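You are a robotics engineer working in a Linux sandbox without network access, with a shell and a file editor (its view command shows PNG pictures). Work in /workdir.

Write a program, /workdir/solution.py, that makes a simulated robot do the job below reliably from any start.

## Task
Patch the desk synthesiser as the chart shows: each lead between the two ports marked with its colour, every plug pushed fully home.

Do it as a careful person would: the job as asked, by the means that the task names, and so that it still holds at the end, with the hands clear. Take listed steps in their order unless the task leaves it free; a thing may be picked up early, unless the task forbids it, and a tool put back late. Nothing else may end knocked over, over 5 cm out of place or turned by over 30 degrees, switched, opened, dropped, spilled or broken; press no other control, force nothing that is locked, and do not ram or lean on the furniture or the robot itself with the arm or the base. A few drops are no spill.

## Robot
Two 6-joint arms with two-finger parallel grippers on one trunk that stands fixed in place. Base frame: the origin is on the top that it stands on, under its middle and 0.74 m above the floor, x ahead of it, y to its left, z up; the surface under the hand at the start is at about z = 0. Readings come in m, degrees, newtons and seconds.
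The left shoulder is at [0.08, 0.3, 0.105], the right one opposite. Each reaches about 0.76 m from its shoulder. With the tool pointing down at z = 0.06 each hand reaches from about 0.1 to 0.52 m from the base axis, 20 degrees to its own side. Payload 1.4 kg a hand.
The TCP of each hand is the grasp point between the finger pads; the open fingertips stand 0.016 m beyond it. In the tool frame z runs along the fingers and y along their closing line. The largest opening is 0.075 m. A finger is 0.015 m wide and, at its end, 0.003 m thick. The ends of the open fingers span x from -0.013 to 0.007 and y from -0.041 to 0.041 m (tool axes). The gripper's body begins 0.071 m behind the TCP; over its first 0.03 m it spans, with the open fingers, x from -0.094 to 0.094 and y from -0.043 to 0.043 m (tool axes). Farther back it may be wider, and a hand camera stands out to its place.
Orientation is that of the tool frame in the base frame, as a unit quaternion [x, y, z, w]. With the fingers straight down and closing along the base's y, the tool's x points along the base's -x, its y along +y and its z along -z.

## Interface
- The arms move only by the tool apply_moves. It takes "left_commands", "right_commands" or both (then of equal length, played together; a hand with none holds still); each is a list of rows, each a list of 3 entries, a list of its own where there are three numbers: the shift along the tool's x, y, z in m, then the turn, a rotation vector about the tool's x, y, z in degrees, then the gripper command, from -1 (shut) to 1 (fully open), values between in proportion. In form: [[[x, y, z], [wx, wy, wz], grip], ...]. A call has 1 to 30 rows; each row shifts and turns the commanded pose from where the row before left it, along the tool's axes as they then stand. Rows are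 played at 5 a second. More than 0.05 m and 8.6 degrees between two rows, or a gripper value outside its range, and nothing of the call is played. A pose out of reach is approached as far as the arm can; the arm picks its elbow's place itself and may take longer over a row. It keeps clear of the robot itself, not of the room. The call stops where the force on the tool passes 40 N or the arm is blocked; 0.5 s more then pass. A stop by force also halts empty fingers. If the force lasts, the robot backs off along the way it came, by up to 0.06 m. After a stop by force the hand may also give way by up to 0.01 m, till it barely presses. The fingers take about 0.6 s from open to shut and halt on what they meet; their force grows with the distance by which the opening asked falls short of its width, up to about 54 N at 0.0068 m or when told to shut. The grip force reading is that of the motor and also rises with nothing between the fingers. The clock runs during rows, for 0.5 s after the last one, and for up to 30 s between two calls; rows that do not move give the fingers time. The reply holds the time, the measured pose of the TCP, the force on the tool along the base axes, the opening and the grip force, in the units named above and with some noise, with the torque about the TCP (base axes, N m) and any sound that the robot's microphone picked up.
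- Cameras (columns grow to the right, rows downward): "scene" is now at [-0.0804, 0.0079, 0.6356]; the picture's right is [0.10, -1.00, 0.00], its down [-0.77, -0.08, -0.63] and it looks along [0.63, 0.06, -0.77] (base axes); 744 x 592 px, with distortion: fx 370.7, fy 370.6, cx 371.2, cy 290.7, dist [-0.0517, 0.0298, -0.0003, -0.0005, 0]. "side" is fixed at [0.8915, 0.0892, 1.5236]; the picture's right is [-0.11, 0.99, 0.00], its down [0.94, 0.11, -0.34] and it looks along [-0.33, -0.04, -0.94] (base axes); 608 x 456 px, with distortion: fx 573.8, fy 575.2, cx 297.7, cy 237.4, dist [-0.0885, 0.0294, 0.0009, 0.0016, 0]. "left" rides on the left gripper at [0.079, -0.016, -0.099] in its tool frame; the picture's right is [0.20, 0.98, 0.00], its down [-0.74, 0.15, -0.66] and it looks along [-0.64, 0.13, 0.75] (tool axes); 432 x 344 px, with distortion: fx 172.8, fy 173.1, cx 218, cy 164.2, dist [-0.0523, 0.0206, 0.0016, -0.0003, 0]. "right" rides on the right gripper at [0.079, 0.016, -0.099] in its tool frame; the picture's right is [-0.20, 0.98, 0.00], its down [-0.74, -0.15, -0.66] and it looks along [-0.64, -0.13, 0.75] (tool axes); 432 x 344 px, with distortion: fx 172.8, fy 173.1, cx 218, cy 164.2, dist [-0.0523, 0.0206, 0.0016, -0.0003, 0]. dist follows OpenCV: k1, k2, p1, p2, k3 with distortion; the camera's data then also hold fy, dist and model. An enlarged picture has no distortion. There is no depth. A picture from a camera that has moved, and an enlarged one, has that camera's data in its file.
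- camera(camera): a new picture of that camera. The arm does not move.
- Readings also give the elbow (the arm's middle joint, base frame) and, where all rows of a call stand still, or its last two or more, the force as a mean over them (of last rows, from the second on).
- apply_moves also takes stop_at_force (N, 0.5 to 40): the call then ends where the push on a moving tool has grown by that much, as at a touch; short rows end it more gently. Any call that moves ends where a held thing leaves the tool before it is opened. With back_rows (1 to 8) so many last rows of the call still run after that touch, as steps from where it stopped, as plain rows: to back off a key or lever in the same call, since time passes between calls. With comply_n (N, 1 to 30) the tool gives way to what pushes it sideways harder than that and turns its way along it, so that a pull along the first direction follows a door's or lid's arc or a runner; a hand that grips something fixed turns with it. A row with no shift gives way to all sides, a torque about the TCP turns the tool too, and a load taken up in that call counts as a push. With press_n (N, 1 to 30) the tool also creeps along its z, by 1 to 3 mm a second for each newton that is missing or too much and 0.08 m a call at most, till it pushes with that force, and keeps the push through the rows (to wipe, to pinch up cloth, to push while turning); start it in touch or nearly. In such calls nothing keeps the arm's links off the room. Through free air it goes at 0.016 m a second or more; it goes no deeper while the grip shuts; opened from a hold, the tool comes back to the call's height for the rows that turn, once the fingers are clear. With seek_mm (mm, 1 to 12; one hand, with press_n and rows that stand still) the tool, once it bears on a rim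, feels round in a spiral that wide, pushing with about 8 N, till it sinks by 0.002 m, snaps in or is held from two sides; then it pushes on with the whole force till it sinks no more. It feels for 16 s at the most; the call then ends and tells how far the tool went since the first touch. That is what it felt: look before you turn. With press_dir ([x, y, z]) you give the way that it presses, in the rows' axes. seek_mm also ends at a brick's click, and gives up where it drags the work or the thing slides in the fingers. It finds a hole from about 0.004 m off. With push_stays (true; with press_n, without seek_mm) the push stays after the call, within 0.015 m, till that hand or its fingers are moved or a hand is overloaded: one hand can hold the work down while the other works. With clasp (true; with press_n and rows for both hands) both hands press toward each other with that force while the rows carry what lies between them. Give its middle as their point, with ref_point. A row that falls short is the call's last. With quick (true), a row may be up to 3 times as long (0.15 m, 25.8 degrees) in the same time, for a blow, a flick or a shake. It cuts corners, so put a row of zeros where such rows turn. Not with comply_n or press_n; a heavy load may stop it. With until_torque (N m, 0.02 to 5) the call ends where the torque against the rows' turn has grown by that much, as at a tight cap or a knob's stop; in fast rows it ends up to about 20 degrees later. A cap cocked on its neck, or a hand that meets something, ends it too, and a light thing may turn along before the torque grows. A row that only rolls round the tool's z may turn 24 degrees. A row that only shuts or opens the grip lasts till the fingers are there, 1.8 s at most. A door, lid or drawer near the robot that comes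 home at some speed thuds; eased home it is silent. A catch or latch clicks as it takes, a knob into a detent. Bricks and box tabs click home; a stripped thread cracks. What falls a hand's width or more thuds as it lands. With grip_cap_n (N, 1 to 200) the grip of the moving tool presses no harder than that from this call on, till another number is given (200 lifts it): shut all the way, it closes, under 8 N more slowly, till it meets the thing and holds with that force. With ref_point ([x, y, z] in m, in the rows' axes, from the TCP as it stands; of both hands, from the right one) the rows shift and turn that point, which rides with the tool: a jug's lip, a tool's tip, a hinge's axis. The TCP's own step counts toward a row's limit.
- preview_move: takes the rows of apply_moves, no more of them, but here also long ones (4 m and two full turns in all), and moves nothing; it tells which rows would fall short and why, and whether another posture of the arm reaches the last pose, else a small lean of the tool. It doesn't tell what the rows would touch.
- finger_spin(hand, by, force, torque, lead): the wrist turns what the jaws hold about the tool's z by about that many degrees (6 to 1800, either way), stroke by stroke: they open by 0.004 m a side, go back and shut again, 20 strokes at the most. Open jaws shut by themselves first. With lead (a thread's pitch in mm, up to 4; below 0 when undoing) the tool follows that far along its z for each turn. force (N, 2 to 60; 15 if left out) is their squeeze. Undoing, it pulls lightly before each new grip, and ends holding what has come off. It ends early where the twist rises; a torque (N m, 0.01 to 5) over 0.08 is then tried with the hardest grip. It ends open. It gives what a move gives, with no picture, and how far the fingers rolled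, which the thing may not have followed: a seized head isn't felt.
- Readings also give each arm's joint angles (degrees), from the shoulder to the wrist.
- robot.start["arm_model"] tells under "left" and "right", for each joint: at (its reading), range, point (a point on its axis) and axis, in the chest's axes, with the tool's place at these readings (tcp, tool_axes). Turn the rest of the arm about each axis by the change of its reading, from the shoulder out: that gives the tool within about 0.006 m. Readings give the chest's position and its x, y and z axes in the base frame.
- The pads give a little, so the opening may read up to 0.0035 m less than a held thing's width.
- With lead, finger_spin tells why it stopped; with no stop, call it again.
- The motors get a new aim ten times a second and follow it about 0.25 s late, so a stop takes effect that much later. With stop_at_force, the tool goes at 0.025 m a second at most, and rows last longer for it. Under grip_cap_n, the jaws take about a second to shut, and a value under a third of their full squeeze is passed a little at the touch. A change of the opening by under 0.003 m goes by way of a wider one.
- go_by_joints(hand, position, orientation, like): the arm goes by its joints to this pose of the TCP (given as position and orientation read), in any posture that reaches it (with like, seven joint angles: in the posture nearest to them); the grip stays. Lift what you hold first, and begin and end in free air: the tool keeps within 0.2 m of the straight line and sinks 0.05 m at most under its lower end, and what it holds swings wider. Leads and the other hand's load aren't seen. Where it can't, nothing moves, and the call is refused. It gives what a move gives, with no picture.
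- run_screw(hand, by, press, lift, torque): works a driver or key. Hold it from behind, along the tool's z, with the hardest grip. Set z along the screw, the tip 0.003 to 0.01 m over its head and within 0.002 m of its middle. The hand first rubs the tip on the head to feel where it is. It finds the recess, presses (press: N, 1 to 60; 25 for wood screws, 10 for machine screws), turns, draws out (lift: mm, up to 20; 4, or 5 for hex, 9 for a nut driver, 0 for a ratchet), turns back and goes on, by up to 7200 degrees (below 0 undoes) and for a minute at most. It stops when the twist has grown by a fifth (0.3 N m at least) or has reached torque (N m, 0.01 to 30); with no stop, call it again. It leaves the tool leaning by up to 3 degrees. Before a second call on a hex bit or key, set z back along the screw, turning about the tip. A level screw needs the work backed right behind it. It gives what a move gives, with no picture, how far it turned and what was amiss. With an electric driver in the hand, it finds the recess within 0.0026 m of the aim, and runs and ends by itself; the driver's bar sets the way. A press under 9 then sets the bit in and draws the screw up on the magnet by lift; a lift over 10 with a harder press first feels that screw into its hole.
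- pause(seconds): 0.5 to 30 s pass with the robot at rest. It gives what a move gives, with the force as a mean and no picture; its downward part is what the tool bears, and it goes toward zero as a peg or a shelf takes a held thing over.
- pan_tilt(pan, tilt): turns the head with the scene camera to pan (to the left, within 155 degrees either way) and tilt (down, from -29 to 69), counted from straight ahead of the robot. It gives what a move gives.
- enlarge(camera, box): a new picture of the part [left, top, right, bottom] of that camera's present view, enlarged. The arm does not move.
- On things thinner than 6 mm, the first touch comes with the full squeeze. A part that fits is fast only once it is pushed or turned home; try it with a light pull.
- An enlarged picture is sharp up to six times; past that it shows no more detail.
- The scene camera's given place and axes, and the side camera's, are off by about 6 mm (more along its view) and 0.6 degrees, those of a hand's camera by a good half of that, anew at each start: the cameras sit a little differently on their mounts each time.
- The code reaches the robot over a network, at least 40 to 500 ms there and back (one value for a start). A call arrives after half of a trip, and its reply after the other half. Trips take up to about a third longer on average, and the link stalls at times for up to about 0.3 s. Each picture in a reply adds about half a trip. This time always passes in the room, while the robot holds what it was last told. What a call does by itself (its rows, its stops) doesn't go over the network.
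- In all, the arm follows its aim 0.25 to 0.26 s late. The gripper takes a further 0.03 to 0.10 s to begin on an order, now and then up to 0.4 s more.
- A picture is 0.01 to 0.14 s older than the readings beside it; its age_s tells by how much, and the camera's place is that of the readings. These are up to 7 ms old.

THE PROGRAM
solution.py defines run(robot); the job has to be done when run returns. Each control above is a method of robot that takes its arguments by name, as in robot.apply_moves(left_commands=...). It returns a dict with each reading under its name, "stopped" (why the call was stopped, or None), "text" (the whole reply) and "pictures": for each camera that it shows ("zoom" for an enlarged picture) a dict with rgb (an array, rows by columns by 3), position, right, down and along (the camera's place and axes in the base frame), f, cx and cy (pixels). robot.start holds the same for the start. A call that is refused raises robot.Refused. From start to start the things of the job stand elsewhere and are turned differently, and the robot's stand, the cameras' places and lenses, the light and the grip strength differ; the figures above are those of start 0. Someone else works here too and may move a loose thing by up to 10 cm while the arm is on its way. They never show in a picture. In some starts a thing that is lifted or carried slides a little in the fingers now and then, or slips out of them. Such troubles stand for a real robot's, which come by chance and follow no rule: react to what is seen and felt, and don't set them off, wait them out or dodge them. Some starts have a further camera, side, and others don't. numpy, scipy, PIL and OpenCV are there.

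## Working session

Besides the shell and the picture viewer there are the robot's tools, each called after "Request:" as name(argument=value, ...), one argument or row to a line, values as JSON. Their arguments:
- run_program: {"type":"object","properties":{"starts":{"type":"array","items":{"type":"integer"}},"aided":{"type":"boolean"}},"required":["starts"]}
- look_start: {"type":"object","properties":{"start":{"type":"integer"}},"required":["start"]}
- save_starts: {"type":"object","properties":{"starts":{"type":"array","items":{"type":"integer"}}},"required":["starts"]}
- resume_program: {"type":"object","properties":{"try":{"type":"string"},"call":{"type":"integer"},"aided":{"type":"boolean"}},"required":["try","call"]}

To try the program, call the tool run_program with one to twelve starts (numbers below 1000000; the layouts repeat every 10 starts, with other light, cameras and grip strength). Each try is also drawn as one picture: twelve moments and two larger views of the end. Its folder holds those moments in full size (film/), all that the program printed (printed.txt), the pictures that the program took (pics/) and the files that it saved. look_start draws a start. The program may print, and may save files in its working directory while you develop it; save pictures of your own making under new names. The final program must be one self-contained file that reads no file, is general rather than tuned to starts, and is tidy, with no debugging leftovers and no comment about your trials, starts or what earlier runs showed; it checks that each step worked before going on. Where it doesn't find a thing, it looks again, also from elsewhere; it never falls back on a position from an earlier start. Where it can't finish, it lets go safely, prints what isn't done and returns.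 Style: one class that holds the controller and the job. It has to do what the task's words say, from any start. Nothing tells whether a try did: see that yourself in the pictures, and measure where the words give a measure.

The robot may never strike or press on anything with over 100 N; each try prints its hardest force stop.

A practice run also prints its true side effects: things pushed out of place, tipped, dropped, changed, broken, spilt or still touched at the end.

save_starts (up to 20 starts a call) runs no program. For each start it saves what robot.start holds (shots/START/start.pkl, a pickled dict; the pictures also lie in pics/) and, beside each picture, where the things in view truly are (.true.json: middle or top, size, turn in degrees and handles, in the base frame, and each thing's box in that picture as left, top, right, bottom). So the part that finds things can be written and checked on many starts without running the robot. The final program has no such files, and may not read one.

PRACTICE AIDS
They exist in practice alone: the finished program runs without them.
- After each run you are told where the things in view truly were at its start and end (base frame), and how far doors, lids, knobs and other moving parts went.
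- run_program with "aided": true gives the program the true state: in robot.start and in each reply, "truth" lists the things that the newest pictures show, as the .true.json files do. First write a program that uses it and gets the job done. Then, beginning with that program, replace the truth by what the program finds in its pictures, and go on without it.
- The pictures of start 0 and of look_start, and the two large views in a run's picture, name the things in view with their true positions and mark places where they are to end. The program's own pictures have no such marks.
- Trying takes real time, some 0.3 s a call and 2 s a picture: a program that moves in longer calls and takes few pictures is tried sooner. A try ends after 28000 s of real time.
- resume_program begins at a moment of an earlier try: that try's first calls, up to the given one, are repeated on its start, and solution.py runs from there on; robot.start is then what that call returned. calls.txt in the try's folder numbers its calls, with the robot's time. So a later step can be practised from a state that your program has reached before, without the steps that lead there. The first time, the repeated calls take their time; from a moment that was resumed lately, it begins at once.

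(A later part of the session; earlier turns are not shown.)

```bash
cd /workdir; cat src/c_vision.py src/d_plugs.py
```

```text
    # Cameras

    @staticmethod
    def camera_pose(picture):
        axes = np.array([picture["right"], picture["down"], picture["along"]]).T
        return pose(picture["position"], Rotation.from_matrix(axes).as_matrix())

    def camera_frame(self, camera):
        if camera == "scene":
            return self.scene_fix @ self.camera_pose(self.lenses["scene"])
        arm = self.arms[camera]
        return self.tool(arm) @ arm.mount @ twist(arm.errors[12:])

    def look(self, camera, targets, margin=0.02):
        """An enlarged view of one or more places, as far as the camera takes them in."""
        lens, frame = self.lenses[camera], self.camera_frame(camera)
        whole = SimpleNamespace(frame=frame, f=lens["f"], centre=[lens["cx"], lens["cy"]])
        full = np.array(lens["rgb"].shape[1::-1])
        rim = np.reshape(targets, (-1, 1, 3)) + margin * np.r_[frame[:3, :2].T, -frame[:3, :2].T]
        rim = np.clip(project(whole, rim.reshape(-1, 3)), 0, full)
        half = full / 2 * np.clip((np.ptp(rim, axis=0) / full).max(), 1 / 7, 1)
        middle = np.clip((rim.min(0) + rim.max(0)) / 2, half, full - half)
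        box = np.r_[middle - half, middle + half].round().astype(int).tolist()
        picture = self.robot.enlarge(camera=camera, box=box)["pictures"]["zoom"]
        return SimpleNamespace(camera=camera, frame=frame, rgb=picture["rgb"].astype(np.float32) / 255,
                               f=picture["f"], centre=np.array([picture["cx"], picture["cy"]]), layers={},
                               hands=[(arm, self.tool(arm), self.opening(arm)) for arm in self.arms.values()])

    # Panel and chart

    @staticmethod
    def ink(view, frame, middle, half, step):
        """A face-on map of the dark print round a point of a plane."""
        xs, ys = (np.arange(-round(h / step), round(h / step) + 1) * step for h in half)
        points = out_of(frame, grid(xs, ys, [0])[:, :, 0] + middle)
        shown = in_picture(view, points)
        grey = sample(view, view.rgb, points).mean(-1)
        paper = cv2.morphologyEx(grey, cv2.MORPH_CLOSE, np.ones((int(0.011 / step) | 1,) * 2))
        return (paper - grey) / (paper + 0.08) * shown

    @staticmethod
    def ring(step, radius, hole):
        reach = round(0.0108 / step)
        r = norm(grid(*[np.arange(-reach, reach + 1) * step] * 2))
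        soft = max(0.0006, 0.8 * step)
        return (0.8 * ramp(hole - r, -soft / 2, soft / 2) + 0.6 * np.exp(-((r - radius) / soft) ** 2)).astype("f4")

    @staticmethod
    def best_shift(responses, spots, step):
        """Where a pattern of spots meets the most response, each in its map: mean and shift."""
        total = sum(np.roll(response, -(spot[:2] / step).round().astype(int), (0, 1))
                    for response, spot in zip(responses, spots)) / len(spots)
        index = np.unravel_index(total.argmax(), total.shape)
        return total.max(), np.append((index - (np.array(total.shape) - 1) / 2) * step, 0)

    @staticmethod
    def widened(response):
        return cv2.GaussianBlur(cv2.dilate(np.maximum(response, 0) ** 2, np.ones((7, 7))), (0, 0), 1.5)

    def search_panel(self, view, guess, reach, turns):
        """The pose near the guess at which the panel's marks show best in this view."""
        ink, responses = self.ink(view, guess, 0, (reach + 0.09, reach + 0.14), 0.0008), []
        for _, pattern in self.marks:
            pattern = cv2.GaussianBlur(pattern, (3, 3), 0)[::2, ::2]
            padded = np.pad(ink, [(size // 2, (size - 1) // 2) for size in pattern.shape])
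            responses.append(self.widened(cv2.matchTemplate(padded, pattern, cv2.TM_CCOEFF_NORMED)))
        spots = np.array([middle for middle, _ in self.marks])
        fits = [(*self.best_shift(responses, spots @ turn(Z, yaw).T, 0.0008), yaw) for yaw in turns]
        _, shift, yaw = max(fits, key=lambda fit: fit[0])
        return guess @ pose(shift, turn(Z, yaw))

    def match_marks(self, view, synth, reach, least=0.66):
        """The panel's marks that show within reach of where they should, and their pixels."""
        step, found, pixels = 0.0004, [], []
        for middle, pattern in self.marks:
            half = (np.array(pattern.shape) // 2) * step
            if not in_picture(view, out_of(synth, middle + grid([-1, 1], [-1, 1], [0]) * [*half, 0] * 0.7)).all():
                continue
            match = cv2.matchTemplate(self.ink(view, synth, middle, half + reach, step), pattern, cv2.TM_CCOEFF_NORMED)
            i, j = np.unravel_index(match.argmax(), match.shape)
            if match[i, j] < least or not (0 < i < len(match) - 1 and 0 < j < match.shape[1] - 1):
                continue
            fine = [(a - c) / min(2 * (a - 2 * b + c), -1e-9)
                    for a, b, c in (match[i - 1:i + 2, j], match[i, j - 1:j + 2])]
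            shift = (np.add((i, j), fine) - (np.array(match.shape) - 1) / 2) * step
            found.append(middle)
            pixels.append(project(view, out_of(synth, middle + [*shift, 0])))
        return np.reshape(found, (-1, 3)), np.reshape(pixels, (-1, 2))

    def register(self, view, slack=0.003):
        """Corrects the view's pose by the marks on the panel; returns how many of them agree."""
        first, motion = view.frame, np.zeros(6)
        spread = np.repeat([slack, 3 * slack], 3)

        def misses(motion):
            view.frame = first @ twist(motion * spread)
            return np.r_[(project(view, out_of(self.synth, found)) - pixels).ravel() / 0.4, motion]

        for reach in (0.014, 0.003):
            found, pixels = self.match_marks(view, self.synth, reach)
            for loss in ("soft_l1", "cauchy"):
                motion = least_squares(misses, motion, loss=loss, f_scale=1.5, max_nfev=40).x
            agreeing = (norm(misses(motion)[:-6].reshape(-1, 2)) < 3).sum()
        if agreeing < 2:
            view.frame = first
        return agreeing

    def find_panel(self):
        """Finds the synthesiser, corrects the head camera by it and learns its lettering."""
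        ahead = pose([0.43, 0, PANEL_Z])
        for pan, tilt in ((0, 55), (-20, 50), (20, 50), (0, 40)):
            self.reading = self.robot.pan_tilt(pan=pan, tilt=tilt)
            self.lenses["scene"] = self.robot.camera(camera="scene")["pictures"]["scene"]
            view = self.look("scene", ahead[:3, 3], 0.28)
            self.marks = [(port, self.ring(0.0004, 0.0081, 0.0038)) for port in PORTS]
            self.synth = self.search_panel(view, ahead, 0.2, np.arange(-40, 41, 2) * DEG)
            view = self.look("scene", self.synth[:3, 3], 0.13)
            if self.follow_panel(view, self.synth) and self.register(view) >= 12:
                self.scene_fix = view.frame @ np.linalg.inv(self.camera_pose(self.lenses["scene"]))
                for label in np.r_[PORTS + 0.0175 * X, PORTS[::3] - 0.027 * X]:
                    self.marks.append((label, self.ink(view, self.synth, label, (0.0072, 0.018), 0.0004)))
                self.mat = self.synth
                return
        raise Setback("the synthesiser was not found")

    def follow_panel(self, view, guess):
        """Slides and turns the synthesiser's pose on the desk till it fits a head camera view."""
        found, pixels = self.match_marks(view, guess, 0.008)
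        if len(found) < 5:
            return False

        def moved(slide):
            return guess @ pose([*slide[:2], 0], turn(Z, slide[2]))

        fit = least_squares(lambda slide: (project(view, out_of(moved(slide), found)) - pixels).ravel(),
                            np.zeros(3), loss="soft_l1")
        if np.median(abs(fit.fun)) > 4:
            return False
        self.synth = moved(fit.x)
        return True

    def track_panel(self):
        """Checks where the synthesiser stands now; returns the head camera's view of it."""
        view = self.look("scene", self.synth[:3, 3], 0.13)
        if not self.follow_panel(view, self.synth):
            guess = self.search_panel(self.look("scene", self.synth[:3, 3], 0.25), self.synth, 0.13, np.arange(-30, 31, 2) * DEG)
            view = self.look("scene", guess[:3, 3], 0.13)
            if not self.follow_panel(view, guess):
                raise Setback("the synthesiser's ports do not show")
        for plug in self.plugs:
            if plug.port is not None:
                plug.point = np.append(self.hole(plug.port)[:2], plug.point[2])
        return view

    def hole(self, port):
        return out_of(self.synth, PORTS[port])

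    def learn_errors(self, arm, view):
        """Refits the arm's errors to all camera poses that the panel has shown so far."""
        arm.sightings.append((self.joints(arm), view.frame))
        joints, frames = map(np.array, zip(*arm.sightings))
        spread = np.repeat([2 * DEG, 0.009, 0.002, 0.003, 0.005, 0.4 * DEG], [9, 2, 1, 2, 1, 3])
        probes = np.array([[0, 0, 0.04, 1], [0.06, 0, 0.16, 1], [-0.06, 0, 0.16, 1], [0, -0.08, 0.16, 1]]).T

        def misses(errors):
            cameras = self.true_pose(arm, joints, errors * spread) @ arm.mount @ twist((errors * spread)[12:])
            return np.r_[((cameras - frames) @ probes)[:, :3].ravel() / 0.0007, errors]

        arm.errors = least_squares(misses, arm.errors / spread, loss="soft_l1", f_scale=2).x * spread

    def read_chart(self, view):
        """Finds the chart in a view and notes the colour that it gives each port."""
        step, fits = 0.001, []
        for x, yaw in itertools.product(np.arange(0.2, 0.33, 0.012), np.arange(-12, 13, 3) * DEG):
            sheet = pose([x, 0, 0], turn(Z, yaw) @ SHEET_AXES) @ pose([-0.15, 0, 0])
            response = self.widened(self.dot_response(view, sheet, (0.15, 0.32), step))
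            score, shift = self.best_shift(itertools.repeat(response), SHEET_DOTS + 0.15 * X, step)
            fits.append((score - abs(shift[0]), sheet @ pose(shift + 0.15 * X)))
        sheet = max(fits, key=lambda fit: fit[0])[1]
        spots, scores = [], []
        for spot in SHEET_DOTS:
            response = self.dot_response(view, sheet @ pose(spot), (0.018, 0.018), step / 2)
            index = np.unravel_index(response.argmax(), response.shape)
            spots.append(spot + np.append(np.subtract(index, len(response) // 2) * step / 2, 0))
            scores.append(response.max())
        pixels = project(view, out_of(sheet, np.array(spots)))

        def standing(place):
            return pose([*place[:2], 0], turn(Z, place[2]) @ SHEET_AXES)

        fit = least_squares(lambda place: (project(view, out_of(standing(place), SHEET_DOTS)) - pixels).ravel(),
                            [*sheet[:2, 3], 0], loss="soft_l1")
        if min(scores[:15]) < 0.3 or np.median(abs(fit.fun)) > 2.5:
            return False
        patch = grid([-1, 0, 1], [-1, 0, 1], [0]).reshape(-1, 3) * 0.003
        spots = np.array(spots)[:, None] + patch
        fill = np.median(sample(view, view.rgb, out_of(sheet, spots)), 1)
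        beside = np.concatenate([spots + 0.018 * Y, spots - 0.018 * Y], 1)
        paper = np.percentile(sample(view, view.rgb, out_of(sheet, beside)).mean(-1), 70, axis=1)
        likeness = np.array([self.colour_map(fill[None], colour, 2)[0] for colour in COLOURS])
        likeness[-1] *= ramp(fill.mean(1) / (paper + 0.001), 0.8, 1.2)
        rows, ports = linear_sum_assignment(np.repeat(likeness[:, :15], 2, 0), maximize=True)
        if likeness[rows // 2, ports].min() < 0.1:
            return False
        self.chart = standing(fit.x)
        self.wanted = dict(zip(COLOURS, ports.reshape(-1, 2).tolist()))
        return True

    @staticmethod
    def dot_response(view, sheet, half, step):
        """A face-on map of how much each place of the sheet looks like the middle of a dot."""
        xs, ys = (np.arange(-round(h / step), round(h / step) + 1) * step for h in half)
        image = sample(view, view.rgb, out_of(sheet, grid(xs, ys, [0])[:, :, 0])).min(-1)
        down, across = np.gradient(cv2.GaussianBlur(image, (0, 0), 0.0006 / step))
        slope = (down + 1j * across) ** 2
        slope /= abs(slope) + (12 * step) ** 2
        offsets = grid(*[np.arange(-round(0.012 / step), round(0.012 / step) + 1) * step] * 2) @ [1, 1j]
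        rim = np.exp(-((abs(offsets) - 0.0085) / 0.0016) ** 2)
        rim = rim / rim.sum() * np.exp(2j * np.angle(offsets))
        return sum(cv2.matchTemplate(part(slope).astype("f4"), part(rim).astype("f4"), cv2.TM_CCORR)
                   for part in (np.real, np.imag))

    # Seeing plugs

    @staticmethod
    def colour_map(rgb, colour, leeway=1):
        """How much each pixel looks like the lead's colour, from 0 to 1."""
        hue, saturation, value = cv2.split(cv2.cvtColor(rgb, cv2.COLOR_RGB2HSV))
        if COLOURS[colour] is None:
            return ramp(saturation, 0.36, 0.2) * ramp(value, 0.15, 0.7)
        middle, spread, least = COLOURS[colour]
        off = abs((hue - middle + 180) % 360 - 180) / spread
        return ramp(off, 1.3 * leeway, 0.7 / leeway) * ramp(saturation, least - 0.08, least + 0.1) * ramp(value, 0.05, 0.14)

    def layers(self, view, colour, blur):
        """The view's colours and its likeness to the lead, blurred by so many pixels."""
        key = colour, max(round(2 * np.log2(blur)), -1)
        if key not in view.layers:
            layers = np.dstack([np.sqrt(view.rgb), self.colour_map(view.rgb, colour)]).astype(np.float32)
            view.layers[key] = cv2.GaussianBlur(layers, (0, 0), 2 ** (key[1] / 2))
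        return view.layers[key]

    @staticmethod
    def outline(points, axes, eye):
        """Samples of plugs' outlines as seen from the eye: place, outward direction, station."""
        sides = ([(t, BODY_RADIUS) for t in np.linspace(-0.002, 0.002 - BODY, 8)]
                 + [(t, SHAFT_RADIUS) for t in np.linspace(0.006, SHAFT - 0.003, 7)]
                 + [(-0.033, 0.00375), (-0.036, 0.0033)])
        rims = ([(-0.0001, 0.0068, a, 1) for a in (35, 50, 130, 145)]
                + [(0.0001 - BODY, 0.0068, a, -1) for a in (30, 40, 140, 150)]
                + [(SHAFT - 0.0029, SHAFT_RADIUS, a, 1) for a in range(45, 136, 15)])
        station, radius, angle, end = np.array([(*side, a, 0) for side in sides for a in (0, 180)] + rims).T
        axes = axes[..., None, :]
        middles = points[..., None, :] + station[:, None] * axes
        ray = unit(eye - middles)
        across = unit(np.cross(axes, ray))
        depth = np.cross(across, axes) * -np.sign(dot(ray, axes) * end)[..., None]
        cos, sin = np.cos(angle * DEG)[:, None], np.sin(angle * DEG)[:, None]
        lengthwise = np.cross(ray, across) * end[:, None]
        rounded = station[:, None] > 0
        outward = unit(across * cos * np.where(rounded, 1, abs(dot(ray, axes))[..., None] + 1e-6) + lengthwise * sin)
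        return middles + radius[:, None] * np.where(rounded, outward, across * cos + depth * sin), outward, station

    def hidden(self, view, points):
        """Which points a hand, an arm, the synthesiser or the picture's edge hides."""
        eye = view.frame[:3, 3]
        steps = np.cumsum(np.linspace(0.001, 0.008, 20) if view.camera in HANDS else np.linspace(0.001, 0.028, 32))
        sight = points[..., None, :] + unit(eye - points)[..., None, :] * steps[:, None]
        blocked = box_distance(into(self.synth, sight), [-0.128, -0.16, -0.05], [0.08, 0.16, 0]) < 0
        for arm, tool, opening in view.hands:
            x, y, z = np.moveaxis(into(tool, sight), -1, 0)
            back, out = 0.018 - z, abs(y) - opening / 2
            within = (back > 0) & (back < 0.18) & (x < 0.008) & (x > np.maximum(-0.009 - 1.2 * back, -0.096))
            blocked |= within & np.where(back < 0.075, (out > -0.0008) & (out < 0.005 + 0.35 * back), abs(y) < 0.045)
            if view.camera != arm.hand:
                links = self.chain(arm, self.solve(arm, tool))[1][1:5]
                for start, end in zip(links, links[1:]):
                    blocked |= line_distance(sight, start, end) < 0.035
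        return blocked.any(-1) | ~in_picture(view, points)

    def edge_strength(self, colour, inner, outer, station):
        """How much pairs of samples just inside and outside an outline speak for it."""
        contrast = norm(inner[..., :3] - outer[..., :3])
        likeness = inner[..., 3] * (1 - (0.8 if COLOURS[colour] else 0.2) * outer[..., 3])
        metal = 1 - inner[..., 3] * (0.8 if COLOURS[colour] else 0)
        return contrast / (contrast + 0.06) * np.where(station > 0, metal, likeness)

    def plug_scores(self, view, colour, points, axes, gap):
        """The edge strength along the outlines of supposed plugs, with gap as the tolerance."""
        places, outward, station = self.outline(points, axes, view.frame[:3, 3])
        depth = max(np.mean(into(view.frame, points)[..., 2]), 0.05)
        layers = self.layers(view, colour, 0.5 * gap * view.f / depth)
        inner, outer = (sample(view, layers, places + side * gap * outward) for side in (-1, 1))
        return self.edge_strength(colour, inner, outer, station) * in_picture(view, places + 2 * gap * outward)

    def held_scores(self, view, colour, points, axes, gap=0.0011):
        """How well supposed plugs show by what stands out of the fingers: an even shaft, its tip and its shoulder."""
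        places, outward, _ = self.outline(points, axes, view.frame[:3, 3])
        layers = self.layers(view, colour, 0.4 * gap * view.f / norm(points[0] - view.frame[:3, 3]))
        inner, outer = (sample(view, layers, places + side * gap * outward) for side in (-1, 1))
        edges = 1 - 1 / (1 + (norm((inner - outer)[..., :3]) / 0.06) ** 2)
        coloured = edges * (inner[..., 3] if COLOURS[colour] else 0.5 + 0.5 * inner[..., 3])
        metal = edges - 0.8 * coloured if COLOURS[colour] else edges
        shaft = inner[:, SHAFT_SIDES, :3].reshape(len(points), -1, 2, 3)
        sides = metal[:, SHAFT_SIDES].reshape(shaft.shape[:3]) / (1 + (norm(shaft - np.median(shaft, 1)[:, None]) / 0.1) ** 2)
        tip = edges[:, TIP] / (1 + (norm(inner[:, TIP, :3] - shaft[:, -1:].mean(2)) / 0.15) ** 2)
        return sides.prod(2).mean(1) * (1 + tip.mean(1) + coloured[:, SHOULDER].mean(1)) / 2 + 0.3 * coloured[:, BODY_SIDES].mean(1)

    def scatter_fit(self, views, colour, place, spread):
        """The plug pose that fits best among those that place makes of parameters round zero."""
        tries = self.random.normal(size=(700, len(spread))) * spread
        for gap, width in ((0.0022, 0.35), (0.0016, 0.18), (0.001, 0.08), (0.0007, 0)):
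            points, axes = place(tries)
            scores = sum(self.plug_scores(view, colour, points, axes, gap).mean(-1) for view in views)
            best = tries[np.argsort(-scores)[:12]]
            tries = np.r_[best, np.repeat(best, 25, 0) + self.random.normal(size=(300, len(spread))) * spread * width]
        return points[scores.argmax()], axes[scores.argmax()]

    def edge_fit(self, views, colour, point, axis, ties=(), drift=np.zeros(3), slack=0.0005, reach=0.0012):
        """Fits a plug to the edges near its outline; returns point, axis, drift and scores.

        A tie (station, normal, offset, tolerance) keeps a point of the axis near a plane.
        The drift, about as large as slack, is how far off a hand's camera sees the plug.
        """
        def seen_at(view):
            return point + drift * (view.camera in HANDS)

        offsets = np.arange(-34, 35) * 0.0001
        shown = [~self.hidden(view, self.outline(seen_at(view), axis, view.frame[:3, 3])[0]) for view in views]
        for width in np.r_[np.geomspace(reach, 0.00025, 9), 0.00025]:
            rows = [np.eye(9)[6:] / slack, np.eye(9)[:6] / np.repeat([0.003, 0.1, 1], 3), [np.r_[0 * X, axis, 0 * X] * 1e4]]
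            sides = [-drift / slack, np.zeros(7)]
            for station, normal, offset, tolerance in ties:
                rows.append([np.r_[normal, station * normal, 0 * X] / tolerance])
                sides.append([(offset - (point + station * axis) @ normal) / tolerance])
            for view, seen in zip(views, shown):
                places, outward, station = self.outline(seen_at(view), axis, view.frame[:3, 3])
                pixel = norm(point - view.frame[:3, 3]) / view.f
                lag = 2 * int(np.clip(round(1.2 * pixel / 0.0001), 3, 10))
                profile = sample(view, self.layers(view, colour, 0.7),
                                 places[:, None] + outward[:, None] * offsets[:, None])
                middles = offsets[lag // 2:-lag // 2]
                contrast = norm(profile[:, :-lag, :3] - profile[:, lag:, :3])
                weight = self.edge_strength(colour, profile[:, :-lag], profile[:, lag:], station[:, None]) ** 2
                weight *= np.exp(-0.5 * (middles / max(width, pixel)) ** 2)
                shift = (weight * contrast) @ middles / ((weight * contrast).sum(1) + 1e-9)
                trust = np.sqrt(weight.max(1)) * seen / (0.0002 + 0.5 * pixel)
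                rows.append(np.c_[outward, station[:, None] * outward, outward * (view.camera in HANDS)] * trust[:, None])
                sides.append(1.3 * shift * trust)
            change = np.linalg.lstsq(np.concatenate(rows), np.concatenate(sides), rcond=None)[0]
            point, axis, drift = point + change[:3], unit(axis + change[3:6]), drift + change[6:]
        scores = np.array([self.plug_scores(view, colour, seen_at(view), axis, 0.0007) for view in views]) * shown
        body, shaft = (scores[:, part].sum() / max(np.array(shown)[:, part].sum(), 8)
                       for part in (station < 0, station > 0))
        return SimpleNamespace(point=point, axis=axis, drift=drift, body=body, shaft=shaft, score=body ** 0.6 * shaft ** 0.4)

    def ground(self, points):
        """The height of the desk, the mat or the panel under the points."""
        on_mat = box_distance(into(self.mat, points)[..., :2], [-0.18, -0.405], [0.163, 0.405]) < 0
        on_panel = box_distance(into(self.synth, points)[..., :2], [-0.128, -0.16], [0.08, 0.16]) < 0
        return np.where(on_panel, PANEL_Z, MAT_Z * on_mat)

    def blobs(self, view, colour, middle, reach):
        """Where things of the colour and as thick as a plug's body would rest on the desk."""
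        offsets = np.arange(-reach, reach, 0.001)
        points = grid(offsets, offsets, [0])[:, :, 0] + middle
        layers = sample(view, self.layers(view, colour, 0.7), points)
        likeness = layers[..., 3] * (1 if COLOURS[colour] else 2 * layers[..., :3].min(-1) ** 2)
        thick, wide = (cv2.morphologyEx(likeness, cv2.MORPH_OPEN, cv2.getStructuringElement(cv2.MORPH_ELLIPSE, (k, k)))
                       for k in (9, 29))
        strength = cv2.GaussianBlur(thick - wide, (0, 0), 6)
        peaks = (strength == cv2.dilate(strength, np.ones((15, 15)))) & (strength > 0.08)
        eye = view.frame[:3, 3]
        rays = (points[peaks] - eye)[:, None]
        sight = eye + rays * (np.arange(0.07, 0.0065, -0.001)[:, None] - eye[2]) / rays[..., 2:]
        resting = sight[np.arange(len(rays)), np.argmax(sight[..., 2] < self.ground(sight) + BODY_RADIUS + 0.0005, 1)]
        able = (into(self.mat, resting)[:, 0] < 0.17) & (self.chart_distance(resting) > 0.02)
        if not COLOURS[colour]:
            able &= resting[:, 2] < 0.03
        return resting[able & ~self.hidden(view, resting)]

    def likely_plugs(self, view, colour, middle, reach):
        """For each blob, the plug lying or leaning there whose outline shows best."""
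        tries = grid([-0.005, 0, 0.005], [-0.002, 0.002], [0], HEADINGS[::2], [0, 0.6]).reshape(-1, 5)
        guesses = []
        for resting in self.blobs(view, colour, middle, reach):
            scores = self.plug_scores(view, colour, *self.leaning(view, resting, tries), 0.0025).mean(-1)
            guesses.append(SimpleNamespace(camera=view.camera, resting=resting, score=scores.max()))
        return guesses

    @staticmethod
    def leaning(view, resting, tries):
        """Plugs seen at a resting place, from shifts along, across and up, heading and dip."""
        along, across, up, heading, dip = tries.T
        level, ray = turn(Z, heading), view.frame[:3, 3] - resting
        axes = (level @ turn(Y, dip))[..., 0]
        rise = np.maximum(0.044 * abs(np.sin(dip)) - 0.005, 0) + np.maximum(up, 0)
        return (resting + (along + BODY / 2)[:, None] * axes + across[:, None] * level[..., 1]
                + rise[:, None] * ray / ray[2]), axes

    def spot_plugs(self, colour, guesses, found):
        """Takes a close look at the best guesses and adds the loose plugs that show, up to two."""
        for guess in sorted(guesses, key=lambda guess: -guess.score)[:5]:
            eye = self.camera_frame(guess.camera)[:3, 3]
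            if len(found) == 2 or guess.score < 0.25:
                break
            if any(line_distance(self.middle(each), eye, guess.resting) < 0.014 for each in found):
                continue
            fit = self.fit_on_ray(self.look(guess.camera, guess.resting, 0.065), colour, guess.resting)
            if (fit.score > 0.42 and fit.body > (0.4 if COLOURS[colour] else 0.5)
                    and all(norm(self.middle(fit) - self.middle(each)) > 0.012 for each in found)):
                found.append(fit)

    def fit_on_ray(self, view, colour, resting):
        """Fits a plug whose body shows in the view as if it rested at this place."""
        tries = grid(np.linspace(-0.009, 0.009, 5), [-0.003, 0, 0.003], [0], HEADINGS[::2], [0, 0.5, 1]).reshape(-1, 5)
        scores = self.plug_scores(view, colour, *self.leaning(view, resting, tries), 0.002).mean(-1)
        fits = []
        for _ in range(2):
            best = tries[scores.argmax()]
            scores[np.cos(tries[:, 3] - best[3]) > 0] = 0
            start = self.scatter_fit([view], colour, lambda change: self.leaning(view, resting, best + change),
                                     np.array([0.003, 0.002, 0.012, 0.15, 0.3]))
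            fits.append(self.rested([view], colour, self.edge_fit([view], colour, *start)))
        return max(fits, key=lambda fit: fit.score)

    def rested(self, views, colour, fit, slack=0.0005):
        """Refits a loose plug as resting on what is under it: flat, unless a tilt fits clearly better."""
        stations = np.array([SHAFT - 0.001, 0, -BODY])
        points = fit.point + stations[:, None] * fit.axis
        rest = self.ground(points) + norm(fit.axis[:2]) * np.array([SHAFT_RADIUS, BODY_RADIUS, BODY_RADIUS])
        lowest = np.argmin(points[:, 2] - rest)
        if abs(points[lowest, 2] - rest[lowest]) > 0.015:
            return fit
        tilted = self.edge_fit(views, colour, fit.point, fit.axis, [(stations[lowest], Z, rest[lowest], 0.001)], fit.drift, slack)
        rays, height = points - views[0].frame[:3, 3], self.ground(self.middle(fit)) + BODY_RADIUS
        points = points + rays * (height - points[:, 2:]) / rays[:, 2:]
        flat = self.edge_fit(views, colour, points[1], unit(points[0] - points[2]),
                             [(station, Z, height, 0.00005) for station in (0, -BODY)], fit.drift, slack)
        return flat if flat.score > 0.93 * tilted.score else tilted

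    @staticmethod
    def middle(plug):
        return plug.point - plug.axis * BODY / 2
```

```bash
cd /workdir; cat src/e_plan.py src/f_steps.py
```

```text
    # Choosing postures

    @staticmethod
    def grasp_pose(point, axis, slant, approach):
        """The tool pose that holds a plug from the approach direction, its axis slant off the fingers."""
        sin, cos = np.sin(slant)[..., None], np.cos(slant)[..., None]
        x, z = sin * axis - cos * np.sign(sin) * approach, cos * axis + abs(sin) * approach
        axes = np.stack([x, np.cross(z, x), z], -1)
        return pose(point - axis * BODY / 2 - axes @ PINCH, axes)

    @staticmethod
    def approaches(axis, angles):
        """Directions square to a plug: round a standing one, or to either side of straight down."""
        first = X if axis[2] < -0.9 else -Z
        return turn(-axis, angles) @ unit(first - (first @ axis) * axis)

    @staticmethod
    def slant(arm):
        return np.arctan2(arm.grasp.axis[0], arm.grasp.axis[2])

    def upright(self, arm, tip, heading):
        """The tool pose that stands the held plug upright with its tip at a place."""
        grasp = arm.grasp
        axes = aimed(heading, self.slant(arm)) @ turn(unit(np.cross(grasp.axis, Y)), -grasp.axis[1])
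        return pose(tip - axes @ (grasp.point + SHAFT * grasp.axis), axes)

    def awkwardness(self, arm, tools, skip):
        """A cost of tool poses for nearness to joint limits and to things; infinite if impossible."""
        joints = self.joints_for(arm, tools)
        raised = self.joints_for(arm, shifted(tools, 0.045 * Z))
        margin = np.minimum(np.minimum(joints, raised) - JOINT_LOW, JOINT_HIGH - np.maximum(joints, raised))
        margin = (margin * [1, 1, 0.4, 1, 1, 1]).min(-1)
        cost = np.full(margin.shape, np.inf)
        able = margin > 3 * DEG
        gap = self.clearance(arm, joints[able], 0.026, skip, working=True)
        brush = np.maximum(self.brush(arm, joints[able]), self.brush(arm, raised[able]))
        cost[able] = (2 * ramp(margin[able], 14 * DEG, 3 * DEG) ** 2 + 3 * ramp(gap, 0.014, 0.003) ** 2 + 1000 * brush
                      + 20 * self.tangle(tools[able], skip) + np.where((gap < 0.003) | (brush > 0.002), np.inf, 0))
        return cost

    def pick_options(self, arm, plug):
        """For each slant, the cost and the approach angle of the best way to take the plug."""
        standing = plug.axis[2] < -0.9
        reach = 180 if standing else 20 + 100 * plug.axis[2] ** 2
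        angles = np.linspace(-reach, reach, 73 if standing else 11) * DEG
        tools = self.grasp_pose(plug.point, plug.axis, SLANTS[:, None], self.approaches(plug.axis, angles))
        cost = self.awkwardness(arm, tools, plug) + 20 * tools[..., 2, 1] ** 2
        return cost.min(1), angles[cost.argmin(1)]

    def entry_cost(self, arm, tools, plug, port):
        """The cost of tool poses with the plug steady in a port, where the head camera has to see past the hand."""
        sight = unit((self.hole(port) - self.camera_frame("scene")[:3, 3])[:2])
        facing = unit(tools[..., :2, 2])
        cost = (self.awkwardness(arm, tools, plug) + 2 * (facing @ sight) ** 2
                + np.where((facing[..., 1] * arm.side > 0) | (abs(facing @ sight) > 0.6), np.inf, 0))
        if port == plug.goal:
            cost += np.minimum(self.awkwardness(arm, shifted(tools, (STEADY - SHAFT) * Z), plug) / 2, 2.5)
        return cost

    def entry_options(self, arm, plug, port):
        """For each slant, the cost of the best way to start the plug into the port."""
        approaches = self.approaches(-Z, -arm.side * HEADINGS[HEADINGS > 0])
        tools = self.grasp_pose(self.hole(port) + (SHAFT - STEADY) * Z, -Z, SLANTS[STANDS, None], approaches)
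        cost = np.full(len(SLANTS), np.inf)
        cost[STANDS] = self.entry_cost(arm, tools, plug, port).min(1) + 1.5 * abs(SLANTS[STANDS] - 40 * DEG)
        return cost

    def next_ports(self, plug):
        """The plug's own port, and the free ones where it may wait for another hand, with the cost from there on."""
        taken = {each.port for each in self.plugs} | {plug.mate.goal}
        anchors = PORTS[list({plug.mate.goal, plug.mate.port} - {None})]
        last = [self.entry_options(arm, plug, plug.goal) for arm in self.arms.values()]
        onward = {port: 3 + 3 * norm(PORTS[port] - PORTS[plug.goal])
                  + min((self.entry_options(arm, plug, port) + cost).min() for arm, cost in zip(self.arms.values(), last))
                  for port in range(len(PORTS)) if port not in taken and norm(PORTS[port] - anchors).max() < SPAN}
        return {**onward, plug.goal: 0}

    def plan(self, plug):
        """The arm, slant and approach that are best for taking the plug and for what comes next."""
        plans = []
        for arm in self.arms.values():
            cost, angles = self.pick_options(arm, plug)
            if plug.mate.port is None:
                cost += np.where(STANDS, 10 * abs(SLANTS - 48 * DEG), 8)
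            else:
                cost += self.entry_options(arm, plug, plug.goal)
            plans.append(SimpleNamespace(arm=arm, cost=cost.min(), slant=SLANTS[cost.argmin()], angle=angles[cost.argmin()]))
        return min(plans, key=lambda plan: plan.cost)

    def lead_order(self):
        """The leads in the order in which the hands reach least over finished ones."""
        def covered(early, late):
            loop = np.linspace(*PORTS[self.wanted[early]], 9)
            return sum(ramp(line_distance(loop, port, port + 0.16 * side * Y), 0.07, 0.02).sum()
                       for port, side in zip(PORTS[sorted(self.wanted[late])], (-1, 1)))

        cover = {pair: covered(*pair) for pair in itertools.permutations(self.wanted, 2)}
        return min(itertools.permutations(self.wanted), key=lambda order: sum(map(cover.get, itertools.combinations(order, 2))))

    # Getting ready

    def viewpoints(self, arm, targets):
        """Safe postures that show the hand's camera most of the targets past the shut fingers.

        Returns their joints, the camera's place from the targets' middle, and the share that shows.
        """
        joints = self.random.uniform([-75, -16, 22, -60, -82, -112], [75, 60, 120, 82, 82, 112], (60000, 6)) * DEG
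        tools = self.chain(arm, joints + arm.errors[:6])[0]
        cameras = tools @ arm.mount
        local = (targets - cameras[:, None, :3, 3]) @ cameras[:, :3, :3]
        across, down = np.moveaxis(local[..., :2] / np.maximum(local[..., 2:], 1e-3), -1, 0)
        fingers = (down > -0.33) & (abs(across) < 0.3 + 0.55 * down + 0.3 * (down > 0.3))
        share = ((abs(across) < 1.2) & (abs(down) < 0.93) & ~fingers).mean(1)
        able = share > 0.5
        if not self.wanted:
            able &= -arm.side * joints[:, 0] < 20 * DEG
        able[able] = (self.clearance(arm, joints[able], 0.01) > 0.045) & (self.brush(arm, joints[able]) == 0)
        if not able.any():
            raise Setback(f"the {arm.hand} hand finds no place to look from")
        return joints[able], cameras[able, :3, 3] - targets.mean(0), share[able]

    def calibrate(self, arm):
        """Looks at the panel from unlike postures to learn where the hand truly is."""
        options, eyes, share = self.viewpoints(arm, out_of(self.synth, PORTS))
        options = options[(share > 0.85) & (norm(eyes) < 0.33) & (unit(eyes)[:, 2] > 0.45)]
        visited = [self.joints(arm)]
        while len(arm.sightings) < 7:
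            if len(visited) > 14 or not len(options):
                raise Setback(f"the {arm.hand} hand's camera does not make out the panel")
            visited.append(options[np.argmax(norm((options[:, None] - visited) * [2, 2, 1, 1, 1, 1]).min(1))])
            self.travel(arm, visited[-1])
            view = self.look(arm.hand, out_of(self.synth, PORTS), 0.03)
            if len(arm.sightings) < 4:
                seen = self.search_panel(view, self.synth, 0.05, np.arange(-8, 9, 2) * DEG)
                view.frame = self.synth @ np.linalg.inv(seen) @ view.frame
            if self.register(view, 0.01) >= 4 and self.register(view) >= 10:
                self.learn_errors(arm, view)

    def study_chart(self):
        """Reads the chart, which stands between the arms and faces away from the head."""
        targets = out_of(self.chart, grid([-0.22, -0.155, -0.09], np.linspace(-0.23, 0.11, 7), [0]).reshape(-1, 3))
        for attempt in range(8):
            arm = self.arms["right" if attempt % 2 else "left"]
            with contextlib.suppress(Setback):
                options, eyes, share = self.viewpoints(arm, targets)
                self.travel(arm, options[np.argmax(3 * share + unit(eyes) @ SHEET_AXES[:, 2])])
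                self.read_chart(self.look(arm.hand, targets))
            self.rest(arm)
            if self.wanted:
                return
        raise Setback("the chart could not be read")

    def prepare(self):
        self.find_panel()
        for arm in self.arms.values():
            arm.grip = -0.9
            self.rest(arm)
        for arm in self.arms.values():
            self.calibrate(arm)
            self.rest(arm)
        self.study_chart()
        for colour in self.wanted:
            ends = [SimpleNamespace(colour=colour, point=None, axis=None, port=None, goal=None, home=False) for _ in range(2)]
            ends[0].mate, ends[1].mate = ends[::-1]
            self.plugs += ends

    # Finding the leads

    def survey(self, loose):
        """Looks for the plugs of a loose lead till one is found that a hand can take."""
        found = []
        for guesses in self.search_rounds(loose[0].colour):
            self.spot_plugs(loose[0].colour, guesses, found)
            for plug, fit in itertools.zip_longest(loose, found):
                plug.point, plug.axis = (fit.point, fit.axis) if fit else (None, None)
            if any(np.isfinite(self.plan(plug).cost) for plug in loose[:len(found)]):
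                break

    def search_rounds(self, colour):
        """Guesses at loose plugs: in the head camera's view, then in the hands' views."""
        middles = [np.array([0.4, y, MAT_Z + BODY_RADIUS]) for y in (-0.44, 0, 0.44)]
        self.overview = self.overview or [self.look("scene", middle, 0.24) for middle in middles]
        yield [guess for view, middle in zip(self.overview, middles) for guess in self.likely_plugs(view, colour, middle, 0.3)]
        patches = [out_of(self.synth, np.array(place)) for place in
                   ([0.11, -0.09, -0.04], [0.11, 0.09, -0.04], [-0.02, 0, 0], [-0.02, -0.28, -0.04], [-0.02, 0.28, -0.04])]
        patches = [np.array([x, y, 0.01]) for x in (0.2, 0.42, 0.02) for y in (0.53, -0.53)] + patches
        known = [plug.point for plug in self.plugs if plug.colour == colour and plug.point is not None]
        if known:
            patches = [patch for patch in sorted(patches, key=lambda patch: norm(patch - known[0])) if norm(patch - known[0]) < 0.5]
        for patch in patches:
            arm = self.arms["left" if patch[1] > self.synth[1, 3] - 0.01 else "right"]
            with contextlib.suppress(Setback):
                options, eyes, share = self.viewpoints(arm, patch + grid([-0.1, 0, 0.1], [-0.1, 0, 0.1], [0]).reshape(-1, 3))
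                cost = 10 * norm(eyes - [0.02, 0, 0.25]) - 5 * share + 0.3 * norm(options - self.joints(arm))
                self.reach(arm, options[cost.argmin()], 0.004)
                yield self.likely_plugs(self.look(arm.hand, patch, 0.2), colour, patch, 0.2)

    def close_views(self, arm, target, radius=0.05):
        return [self.look(camera, target, radius) for camera in (arm.hand, "scene")]

    def refit(self, views, plug):
        """Fits a loose plug anew in close views, near where it was thought to be."""
        def place(tries):
            axes = unit(axis + tries[:, 3:])
            return middle + tries[:, :3] + axes * BODY / 2, axes

        middle, axis, middles = self.middle(plug), plug.axis, []
        for view, spread in zip(views, ((0.005, 0.15), (0.003, 0.04))):
            point, axis = self.scatter_fit([view], plug.colour, place, np.repeat(spread, 3))
            middle = point - axis * BODY / 2
            middles.append(middle)
        fit = self.edge_fit(views, plug.colour, point, axis, (), middles[0] - middle, 0.002)
        return self.rested(views, plug.colour, fit, 0.002)

    def spot_hanging(self, views, colour, point, steps):
        """Fits an upright plug near the point, which is first sought on ever finer grids."""
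        for step in steps:
            points = point + step * grid(np.arange(-12, 13), np.arange(-12, 13), np.arange(-9, 10))
            near, far = (self.plug_scores(view, colour, points, -Z, 0.75 * step).mean(-1) for view in views)
            index = np.unravel_index(np.argmax(near * (0.2 + maximum_filter(far, 4))), near.shape)
            point = points[index]
        other = points.reshape(-1, 3)[np.argmax(far * np.exp(-(norm(points - point) / 0.012) ** 2))]
        ties = [(station, Y, other[1], 0.0007) for station in (SHAFT, -BODY)]
        return self.edge_fit(views, colour, other, -Z, ties, point - other, 0.002)

    def gauge(self, plug):
        """How far the plug's shoulder stands above its port, and how well it shows there: 0 if the port is empty."""
        view = self.look("scene", self.hole(plug.port) + 0.02 * Z, 0.08)
        self.register(view)
        heights = np.arange(-0.002, SHAFT - 0.005, 0.00025)
        scores = self.plug_scores(view, plug.colour, self.hole(plug.port) + heights[:, None] * Z, -Z, 0.0007)
        scores = np.delete(scores, np.r_[SHAFT_SIDES, TIP], 1).mean(1)
        empty = (norm(self.match_marks(view, self.synth, 0.002, 0.8)[0] - PORTS[plug.port]) < 0.001).any()
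        return heights[scores.argmax()], 0 if empty else scores.max()

    def inspect(self, plug):
        """Checks by sight that a plug stands in its port, and how deep; a poor view does not gainsay its snap."""
        height, score = self.gauge(plug)
        if score < (0.01 if plug.home else 0.12):
            plug.point, plug.port, plug.home = None, None, False
        elif not plug.home or score > 0.33 and height > 0.003:
            plug.point = self.hole(plug.port) + height * Z
            plug.home = plug.port == plug.goal and score > 0.33 and height < 0.001
```

```bash
cd /workdir; cat src/g_hand.py
```

```text
    # Handling a plug

    def clench(self, arm, plug, point):
        """Shuts the fingers on the plug, whose point the arm reckons to be at this place."""
        tool = self.tool(arm)
        self.set_fingers(arm, 0)
        if not 0.0105 < self.opening(arm) < 0.015:
            raise Setback(f"the {plug.colour} plug is not between the fingers")
        axis = unit(plug.axis @ tool[:3, :3] * [1, 0, 1])
        arm.held = plug
        arm.grasp = SimpleNamespace(point=into(tool, point) * [1, 0, 1], axis=axis, first_axis=axis, evidence={}, tries=0)

    def take(self, plug):
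        """Looks at a lying or standing plug from close by and grips it; returns the plan for it."""
        drift, arm = 0, None
        for _ in range(4):
            plan = self.plan(plug)
            if np.isinf(plan.cost):
                raise Setback(f"a {plug.colour} plug lies where no hand can take it")
            grasp = self.grasp_pose(plug.point + drift, plug.axis, plan.slant, self.approaches(plug.axis, plan.angle))
            back = Z if plug.port is None else -grasp[:3, 2]
            ready = self.joints_for(plan.arm, shifted(grasp, 0.04 * back))
            if arm is plan.arm and abs(ready - self.joints(arm)).max() < 12 * DEG:
                break
            arm = plan.arm
            if plug.point[2] < PANEL_Z - 0.005:
                self.reach(arm, ready, 0.027)
            else:
                self.reach(arm, self.joints_near(arm, shifted(grasp, 0.04 * back + 0.11 * Z)), 0.027)
                self.glide(arm, shifted(grasp, 0.04 * back), 0.02)
            views = self.close_views(arm, plug.point)
            if plug.port is None:
                fit = self.refit(views, plug)
                if fit.score < 0.35:
                    raise Setback(f"a {plug.colour} plug is no longer where it was")
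                plug.point, plug.axis, drift = fit.point, fit.axis, fit.drift
            else:
                self.register(views[0])
                drift = out_of(self.camera_frame(arm.hand), into(views[0].frame, plug.point)) - plug.point
        else:
            raise Setback(f"a {plug.colour} plug does not show clearly")
        self.glide(arm, shifted(grasp, 0.014 * back))
        self.steer(arm, self.tool(arm), shifted(grasp, 0.007 * back))
        self.settle(arm, grasp, 0.0015, 3)
        self.clench(arm, plug, plug.point + drift)
        plan.drift = drift
        return plan

    def lift(self, arm):
        """Lifts the held plug off the ground, or draws it out of its port."""
        plug, start = arm.held, self.tool(arm)
        if plug.port is not None:
            depth = PANEL_Z + SHAFT - plug.point[2]
            for force in np.arange(3, 24, 2):
                risen = self.tool(arm)[2, 3] - start[2, 3]
                if risen > depth - 0.002:
                    break
                self.bear(arm, shifted(start, (risen + 0.003) * Z), -force)
            else:
                raise Setback(f"the {plug.colour} plug does not come out of its port")
        plug.port, plug.home = None, False
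        self.glide(arm, self.raised(arm, start, 0.05, ALOFT if plug.point[2] > PANEL_Z else 0.05))

    def raised(self, arm, tool, least, most):
        """The tool pose moved up by as much, between least and most, as the held lead allows."""
        tools = shifted(tool, np.linspace(most, least, 12)[:, None] * Z)
        return tools[np.argmax(np.r_[self.span(arm, tools[:-1]) < SPAN, True])]

    def levelled(self, arm, spot, pitch=82 * DEG, droop=10 * DEG):
        """Joint angles that hold the plug about level, its tail turned inward and its cable over a spot."""
        heading = np.arctan2(*(spot - arm.base)[1::-1]) + arm.side * 5 * DEG
        axes = turn(Z, heading) @ turn(Y, pitch) @ turn(Z, arm.side * (np.sign(self.slant(arm)) * 90 * DEG + droop))
        return self.joints_near(arm, pose(spot + TRAIL * (axes @ arm.grasp.axis) * [1, 1, 0] - axes @ arm.grasp.point, axes))

    def hang(self, arm, spot):
        """Holds the plug up so that its mate hangs at a spot above the panel.

        The hand rolls only while it points down, or the cable would wind round the fingers.
        """
        now, goal = self.joints(arm), self.levelled(arm, spot + DROP * Z)
        if self.tool(arm)[2, 3] < 0.35:
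            stoop = np.r_[now[0], np.array([2, 70, 80, 0]) * DEG]
            self.play(arm, [np.r_[stoop, now[5]], np.r_[stoop, goal[5]], np.r_[now[0], goal[1:]]], 0.025)
        if abs(goal - self.joints(arm)).max() > 4 * DEG:
            self.play(arm, [goal], eased=True)

    def hand_over(self, giver, taker, spot):
        """Of two hands that hold a lead, one lets go, so that its plug hangs from the other at the spot."""
        aside = spot + [-0.02, 0.09 * giver.side, 0.1]
        self.play(giver, [self.levelled(giver, aside, 100 * DEG, -20 * DEG)], 0.025)
        self.play(taker, [self.levelled(taker, spot + DROP * Z)], 0.025)
        self.play(giver, [self.levelled(giver, spot + 0.045 * Z, 108 * DEG, -20 * DEG)], 0.02)
        self.set_fingers(giver, 0.06)
        giver.held = None
        self.glide(giver, shifted(self.tool(giver), [-0.03, 0.08 * giver.side, -0.02]), 0.006)

    def catch(self, arm, plug, spot):
        """Grips the plug that hangs near the spot; the hand lies flatter if it pushes the cable away."""
        def grasp(back):
            return self.grasp_pose(plug.point + back * arm.side * Y, -Z, np.array(slant), -arm.side * Y)

        plug.point, plug.axis, slant = spot, -Z, 54 * DEG
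        self.reach(arm, self.joints_near(arm, grasp(0.06)), 0.045)
        self.reading = self.robot.pause(seconds=5)
        for step in range(9):
            views = self.close_views(arm, plug.point, 0.055 if step else 0.085)
            fit = self.spot_hanging(views, plug.colour, plug.point, (0.0015,) if step else (0.0045, 0.0015))
            if fit.score < 0.3:
                raise Setback(f"the hanging {plug.colour} plug does not show")
            plug.point = self.middle(fit) + fit.drift * [1, 0, 1] - BODY / 2 * Z
            across, ahead, up = (self.middle(plug) - out_of(self.tool(arm), PINCH)) * [1, -arm.side, 1]
            if abs(across) < 0.009 and -0.005 < ahead < 0.002 and abs(up) < 0.004:
                plug.axis = fit.axis
                return self.clench(arm, plug, plug.point)
            if step > 1 and ahead > 0.003:
                slant = min(slant + min(ahead / 0.13, 4 * DEG), 63 * DEG)
            goal = grasp(-0.002 if step else 0.025)
            if step < 2:
                self.glide(arm, goal, 0.007)
            self.settle(arm, goal, 0.001, min(step, 2))
            if step > 1:
                self.reading = self.robot.pause(seconds=2)
        raise Setback(f"the hanging {plug.colour} plug does not keep still")

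    def hover(self, arm, tip):
        """Holds the plug upright over a place, above the finished leads, from the hand's own side."""
        headings = -arm.side * np.arange(30, 121, 10) * DEG
        tools = self.upright(arm, np.append(tip[:2], PANEL_Z + ALOFT), headings)
        joints = np.array([self.joints_near(arm, tool) for tool in tools])
        cost = norm(np.swapaxes(self.true_pose(arm, joints) - tools, 1, 2)) @ [1, 1, 1, 50] + 2 * np.cos(headings) ** 2
        self.play(arm, [joints[cost.argmin()]], 0.025)

    def sight_held(self, arm, hole=None):
        """Measures how the plug sits in the fingers; returns where the arm would reckon a hole near it to be."""
        grasp, middle = arm.grasp, out_of(self.tool(arm), PINCH)
        views = self.close_views(arm, [middle, self.tip(arm) if hole is None else hole], 0.045)
        exact = hole is not None and self.register(views[0]) >= 4
        fix = views[0].frame @ np.linalg.inv(self.camera_frame(arm.hand))
        tool = fix @ self.tool(arm)
        point, axis = self.likeliest_hold(arm, tool, views, exact)
        across, depth = tool[:3, 1], np.cross(tool[:3, 1], axis)
        ties = ([(station, across, across @ tool[:3, 3], 0.001) for station in (0, -BODY)]
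                + [(station, depth, depth @ point, 0.0005) for station in (0, SHAFT)])
        fit = self.edge_fit(views[:1 + exact], arm.held.colour, point, axis, ties, reach=0.0008)
        grasp.point, grasp.axis = into(tool, fit.point + fit.drift), fit.axis @ tool[:3, :3]
        grasp.shown = self.held_scores(views[0], arm.held.colour, (fit.point + fit.drift)[None], fit.axis[None])[0] > 0.22
        return None if hole is None else into(fix, hole + fit.drift)

    def likeliest_hold(self, arm, tool, views, exact):
        """The pose of the held plug that these views and, less so, the earlier ones speak for most."""
        grasp = arm.grasp
        along, aside, lean = np.moveaxis(grid(np.arange(-10, 11) / 1000, np.arange(-18, 19) / 1000, np.arange(-21, 22, 3) * DEG), -1, 0)
        axes = unit(turn(Y, lean) @ grasp.first_axis + grasp.axis * Y)
        points = (PINCH + grasp.point * Y + (along[..., None] + (BODY + SHAFT) / 2) * grasp.first_axis
                  + aside[..., None] * np.cross(Y, grasp.first_axis) - SHAFT / 2 * axes)
        slid = norm(points - BODY / 2 * axes - PINCH)
        able = slid < 0.011
        doubt = 0.1 * (slid[able] / 0.008) ** 2 + 0.1 * (lean[able] / 0.2) ** 2
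        points, axes = out_of(tool, points[able]), axes[able] @ tool[:3, :3].T
        shaft = out_of(tool, grasp.point + np.linspace(0.003, 0.02, 5)[:, None] * grasp.axis)
        for view in views:
            scores = np.zeros(able.shape)
            scores[able] = self.held_scores(view, arm.held.colour, points, axes)
            if view.camera == "scene" and not exact:
                scores = maximum_filter(scores, (7, 7, 1))
            share = 1 - self.hidden(view, shaft).mean()
            grasp.evidence[view.camera] = grasp.evidence.get(view.camera, 0) * (1 - 0.55 * share) + share * scores
        best = np.argmax(sum(grasp.evidence.values())[able] - doubt)
        return points[best], axes[best]

    def tip(self, arm):
        return out_of(self.tool(arm), arm.grasp.point + SHAFT * arm.grasp.axis)

    def enter(self, arm, port):
        """Steers the held plug's tip into the port; returns the hole as the arm reckons it."""
        plug = arm.held
        cost = self.entry_cost(arm, self.upright(arm, self.hole(port) - STEADY * Z, HEADINGS), plug, port)
        if np.isinf(cost.min()):
            raise Setback(f"the {plug.colour} plug sits too askew in the fingers")
        heading = HEADINGS[cost.argmin()]
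        self.glide(arm, self.raised(arm, self.upright(arm, self.hole(port), heading), 0.045, ALOFT), 0.02)
        with contextlib.suppress(Setback):
            self.track_panel()
        hole = self.hole(port)
        self.glide(arm, self.upright(arm, hole + 0.019 * Z, heading))
        hole = self.sight_held(arm, self.hole(port))
        for _ in range(5):
            self.settle(arm, self.upright(arm, hole + 0.008 * Z, heading), 0.003, 3)
            hole = self.sight_held(arm, self.hole(port))
            if any(self.dip(arm, hole, heading) for _ in range(2)):
                hole = self.sight_held(arm, self.hole(port))
                miss = self.tip(arm) - hole
                if arm.grasp.shown and miss[2] < -0.003 and norm(miss[:2]) < 0.0035:
                    plug.port, plug.point, plug.axis = port, self.hole(port) + (SHAFT + miss[2]) * Z, -Z
                    return hole
                self.glide(arm, self.upright(arm, hole + 0.019 * Z, heading))
        raise Setback(f"the {plug.colour} plug does not go into its port")

    def dip(self, arm, hole, heading):
        """Brings the tip just over the hole and lowers it; lifts it again unless it sinks in."""
        for height in (0.005, 0.003, 0.002, 0.002, 0.002, 0.002, 0.002):
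            miss = self.tip(arm) - hole
            if norm(miss[:2]) < 0.001 and miss[2] < 0.0035:
                break
            self.steer(arm, self.tool(arm), self.upright(arm, hole + height * Z, heading))
        for depth in (0.001, 0.004, 0.008, 0.008):
            self.steer(arm, self.tool(arm), self.upright(arm, hole - depth * Z, heading))
            miss = self.tip(arm) - hole
            if miss[2] < -0.0055:
                return True
            if norm(miss[:2]) > 0.0022 and miss[2] > -0.002:
                break
        self.bear(arm, self.upright(arm, hole + 0.004 * Z, heading), -1.5)
        return False

    def bear(self, arm, goal, force):
        """Aims the soft joints so far past a pose that the plug presses down there with a force."""
        joints = self.joints_for(arm, goal)
        tool, points, axes = self.chain(arm, joints + arm.errors[:6])
        torques = dot(np.cross(out_of(tool, arm.grasp.point) - points, -force * Z), axes)
        self.play(arm, [np.clip(joints + torques / STIFFNESS, JOINT_LOW, JOINT_HIGH + 2 * DEG)], 0.005, 2 * DEG)

    def push(self, arm, hole):
        """Pushes the entered plug on: in its own port till it snaps home, if the hand has room, else till it is steady."""
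        plug = arm.held
        depths = np.linspace(STEADY, SHAFT if plug.port == plug.goal else 0.02, 8)
        heading = np.arctan2(-self.tool(arm)[0, 1], self.tool(arm)[1, 1])
        joints = self.joints_for(arm, self.upright(arm, hole - depths[:, None] * Z, heading))
        deepest = depths[np.argmax(np.r_[self.clearance(arm, joints, 0.014, plug, working=True)[1:] < 0.002, True])]
        for force in (1, 2, 3.5, 5, 7, 9, 11, 13, 15, 17, 19, 22):
            depth = hole[2] - self.tip(arm)[2]
            if plug.home or depth + 0.002 > deepest < SHAFT:
                break
            self.bear(arm, self.upright(arm, hole - min(depth + 0.002, deepest) * Z, heading), force)
            plug.home = plug.port == plug.goal and "snap" in self.reading["text"]
        plug.point = self.hole(plug.port) + (0 if plug.home else max(SHAFT - depth, 0)) * Z
        self.bear(arm, self.tool(arm), 0)

    def set_down(self, arm):
        """Lowers the held plug as far to the hand's own side as its lead allows, and lets it go."""
        spots = np.linspace(out_of(self.synth, 0.3 * arm.side * Y), self.tip(arm), 30)
        spots[:, 2] = self.ground(spots) + 0.06
        tools = pose(spots, aimed(-arm.side * 70 * DEG, 20 * DEG))
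        tool = tools[np.argmax(self.span(arm, tools) < SPAN)]
        self.travel(arm, self.joints_near(arm, self.raised(arm, tool, 0, 0.35)))
        self.glide(arm, tool, 0.02)
        arm.held.point = None
        self.let_go(arm)

    def let_go(self, arm):
        """Opens the fingers, draws them up and back, off the plug and its cable, and rests the arm."""
        arm.held = None
        self.set_fingers(arm, np.clip(self.opening(arm), 0.024, 0.07))
        tool = self.tool(arm)
        if tool[2, 3] < 0.19:
            self.glide(arm, shifted(tool, 0.03 * Z - 0.015 * tool[:3, 2]))
            self.glide(arm, shifted(tool, (0.22 - tool[2, 3]) * Z - 0.04 * tool[:3, 2]), 0.02)
        self.rest(arm)
```

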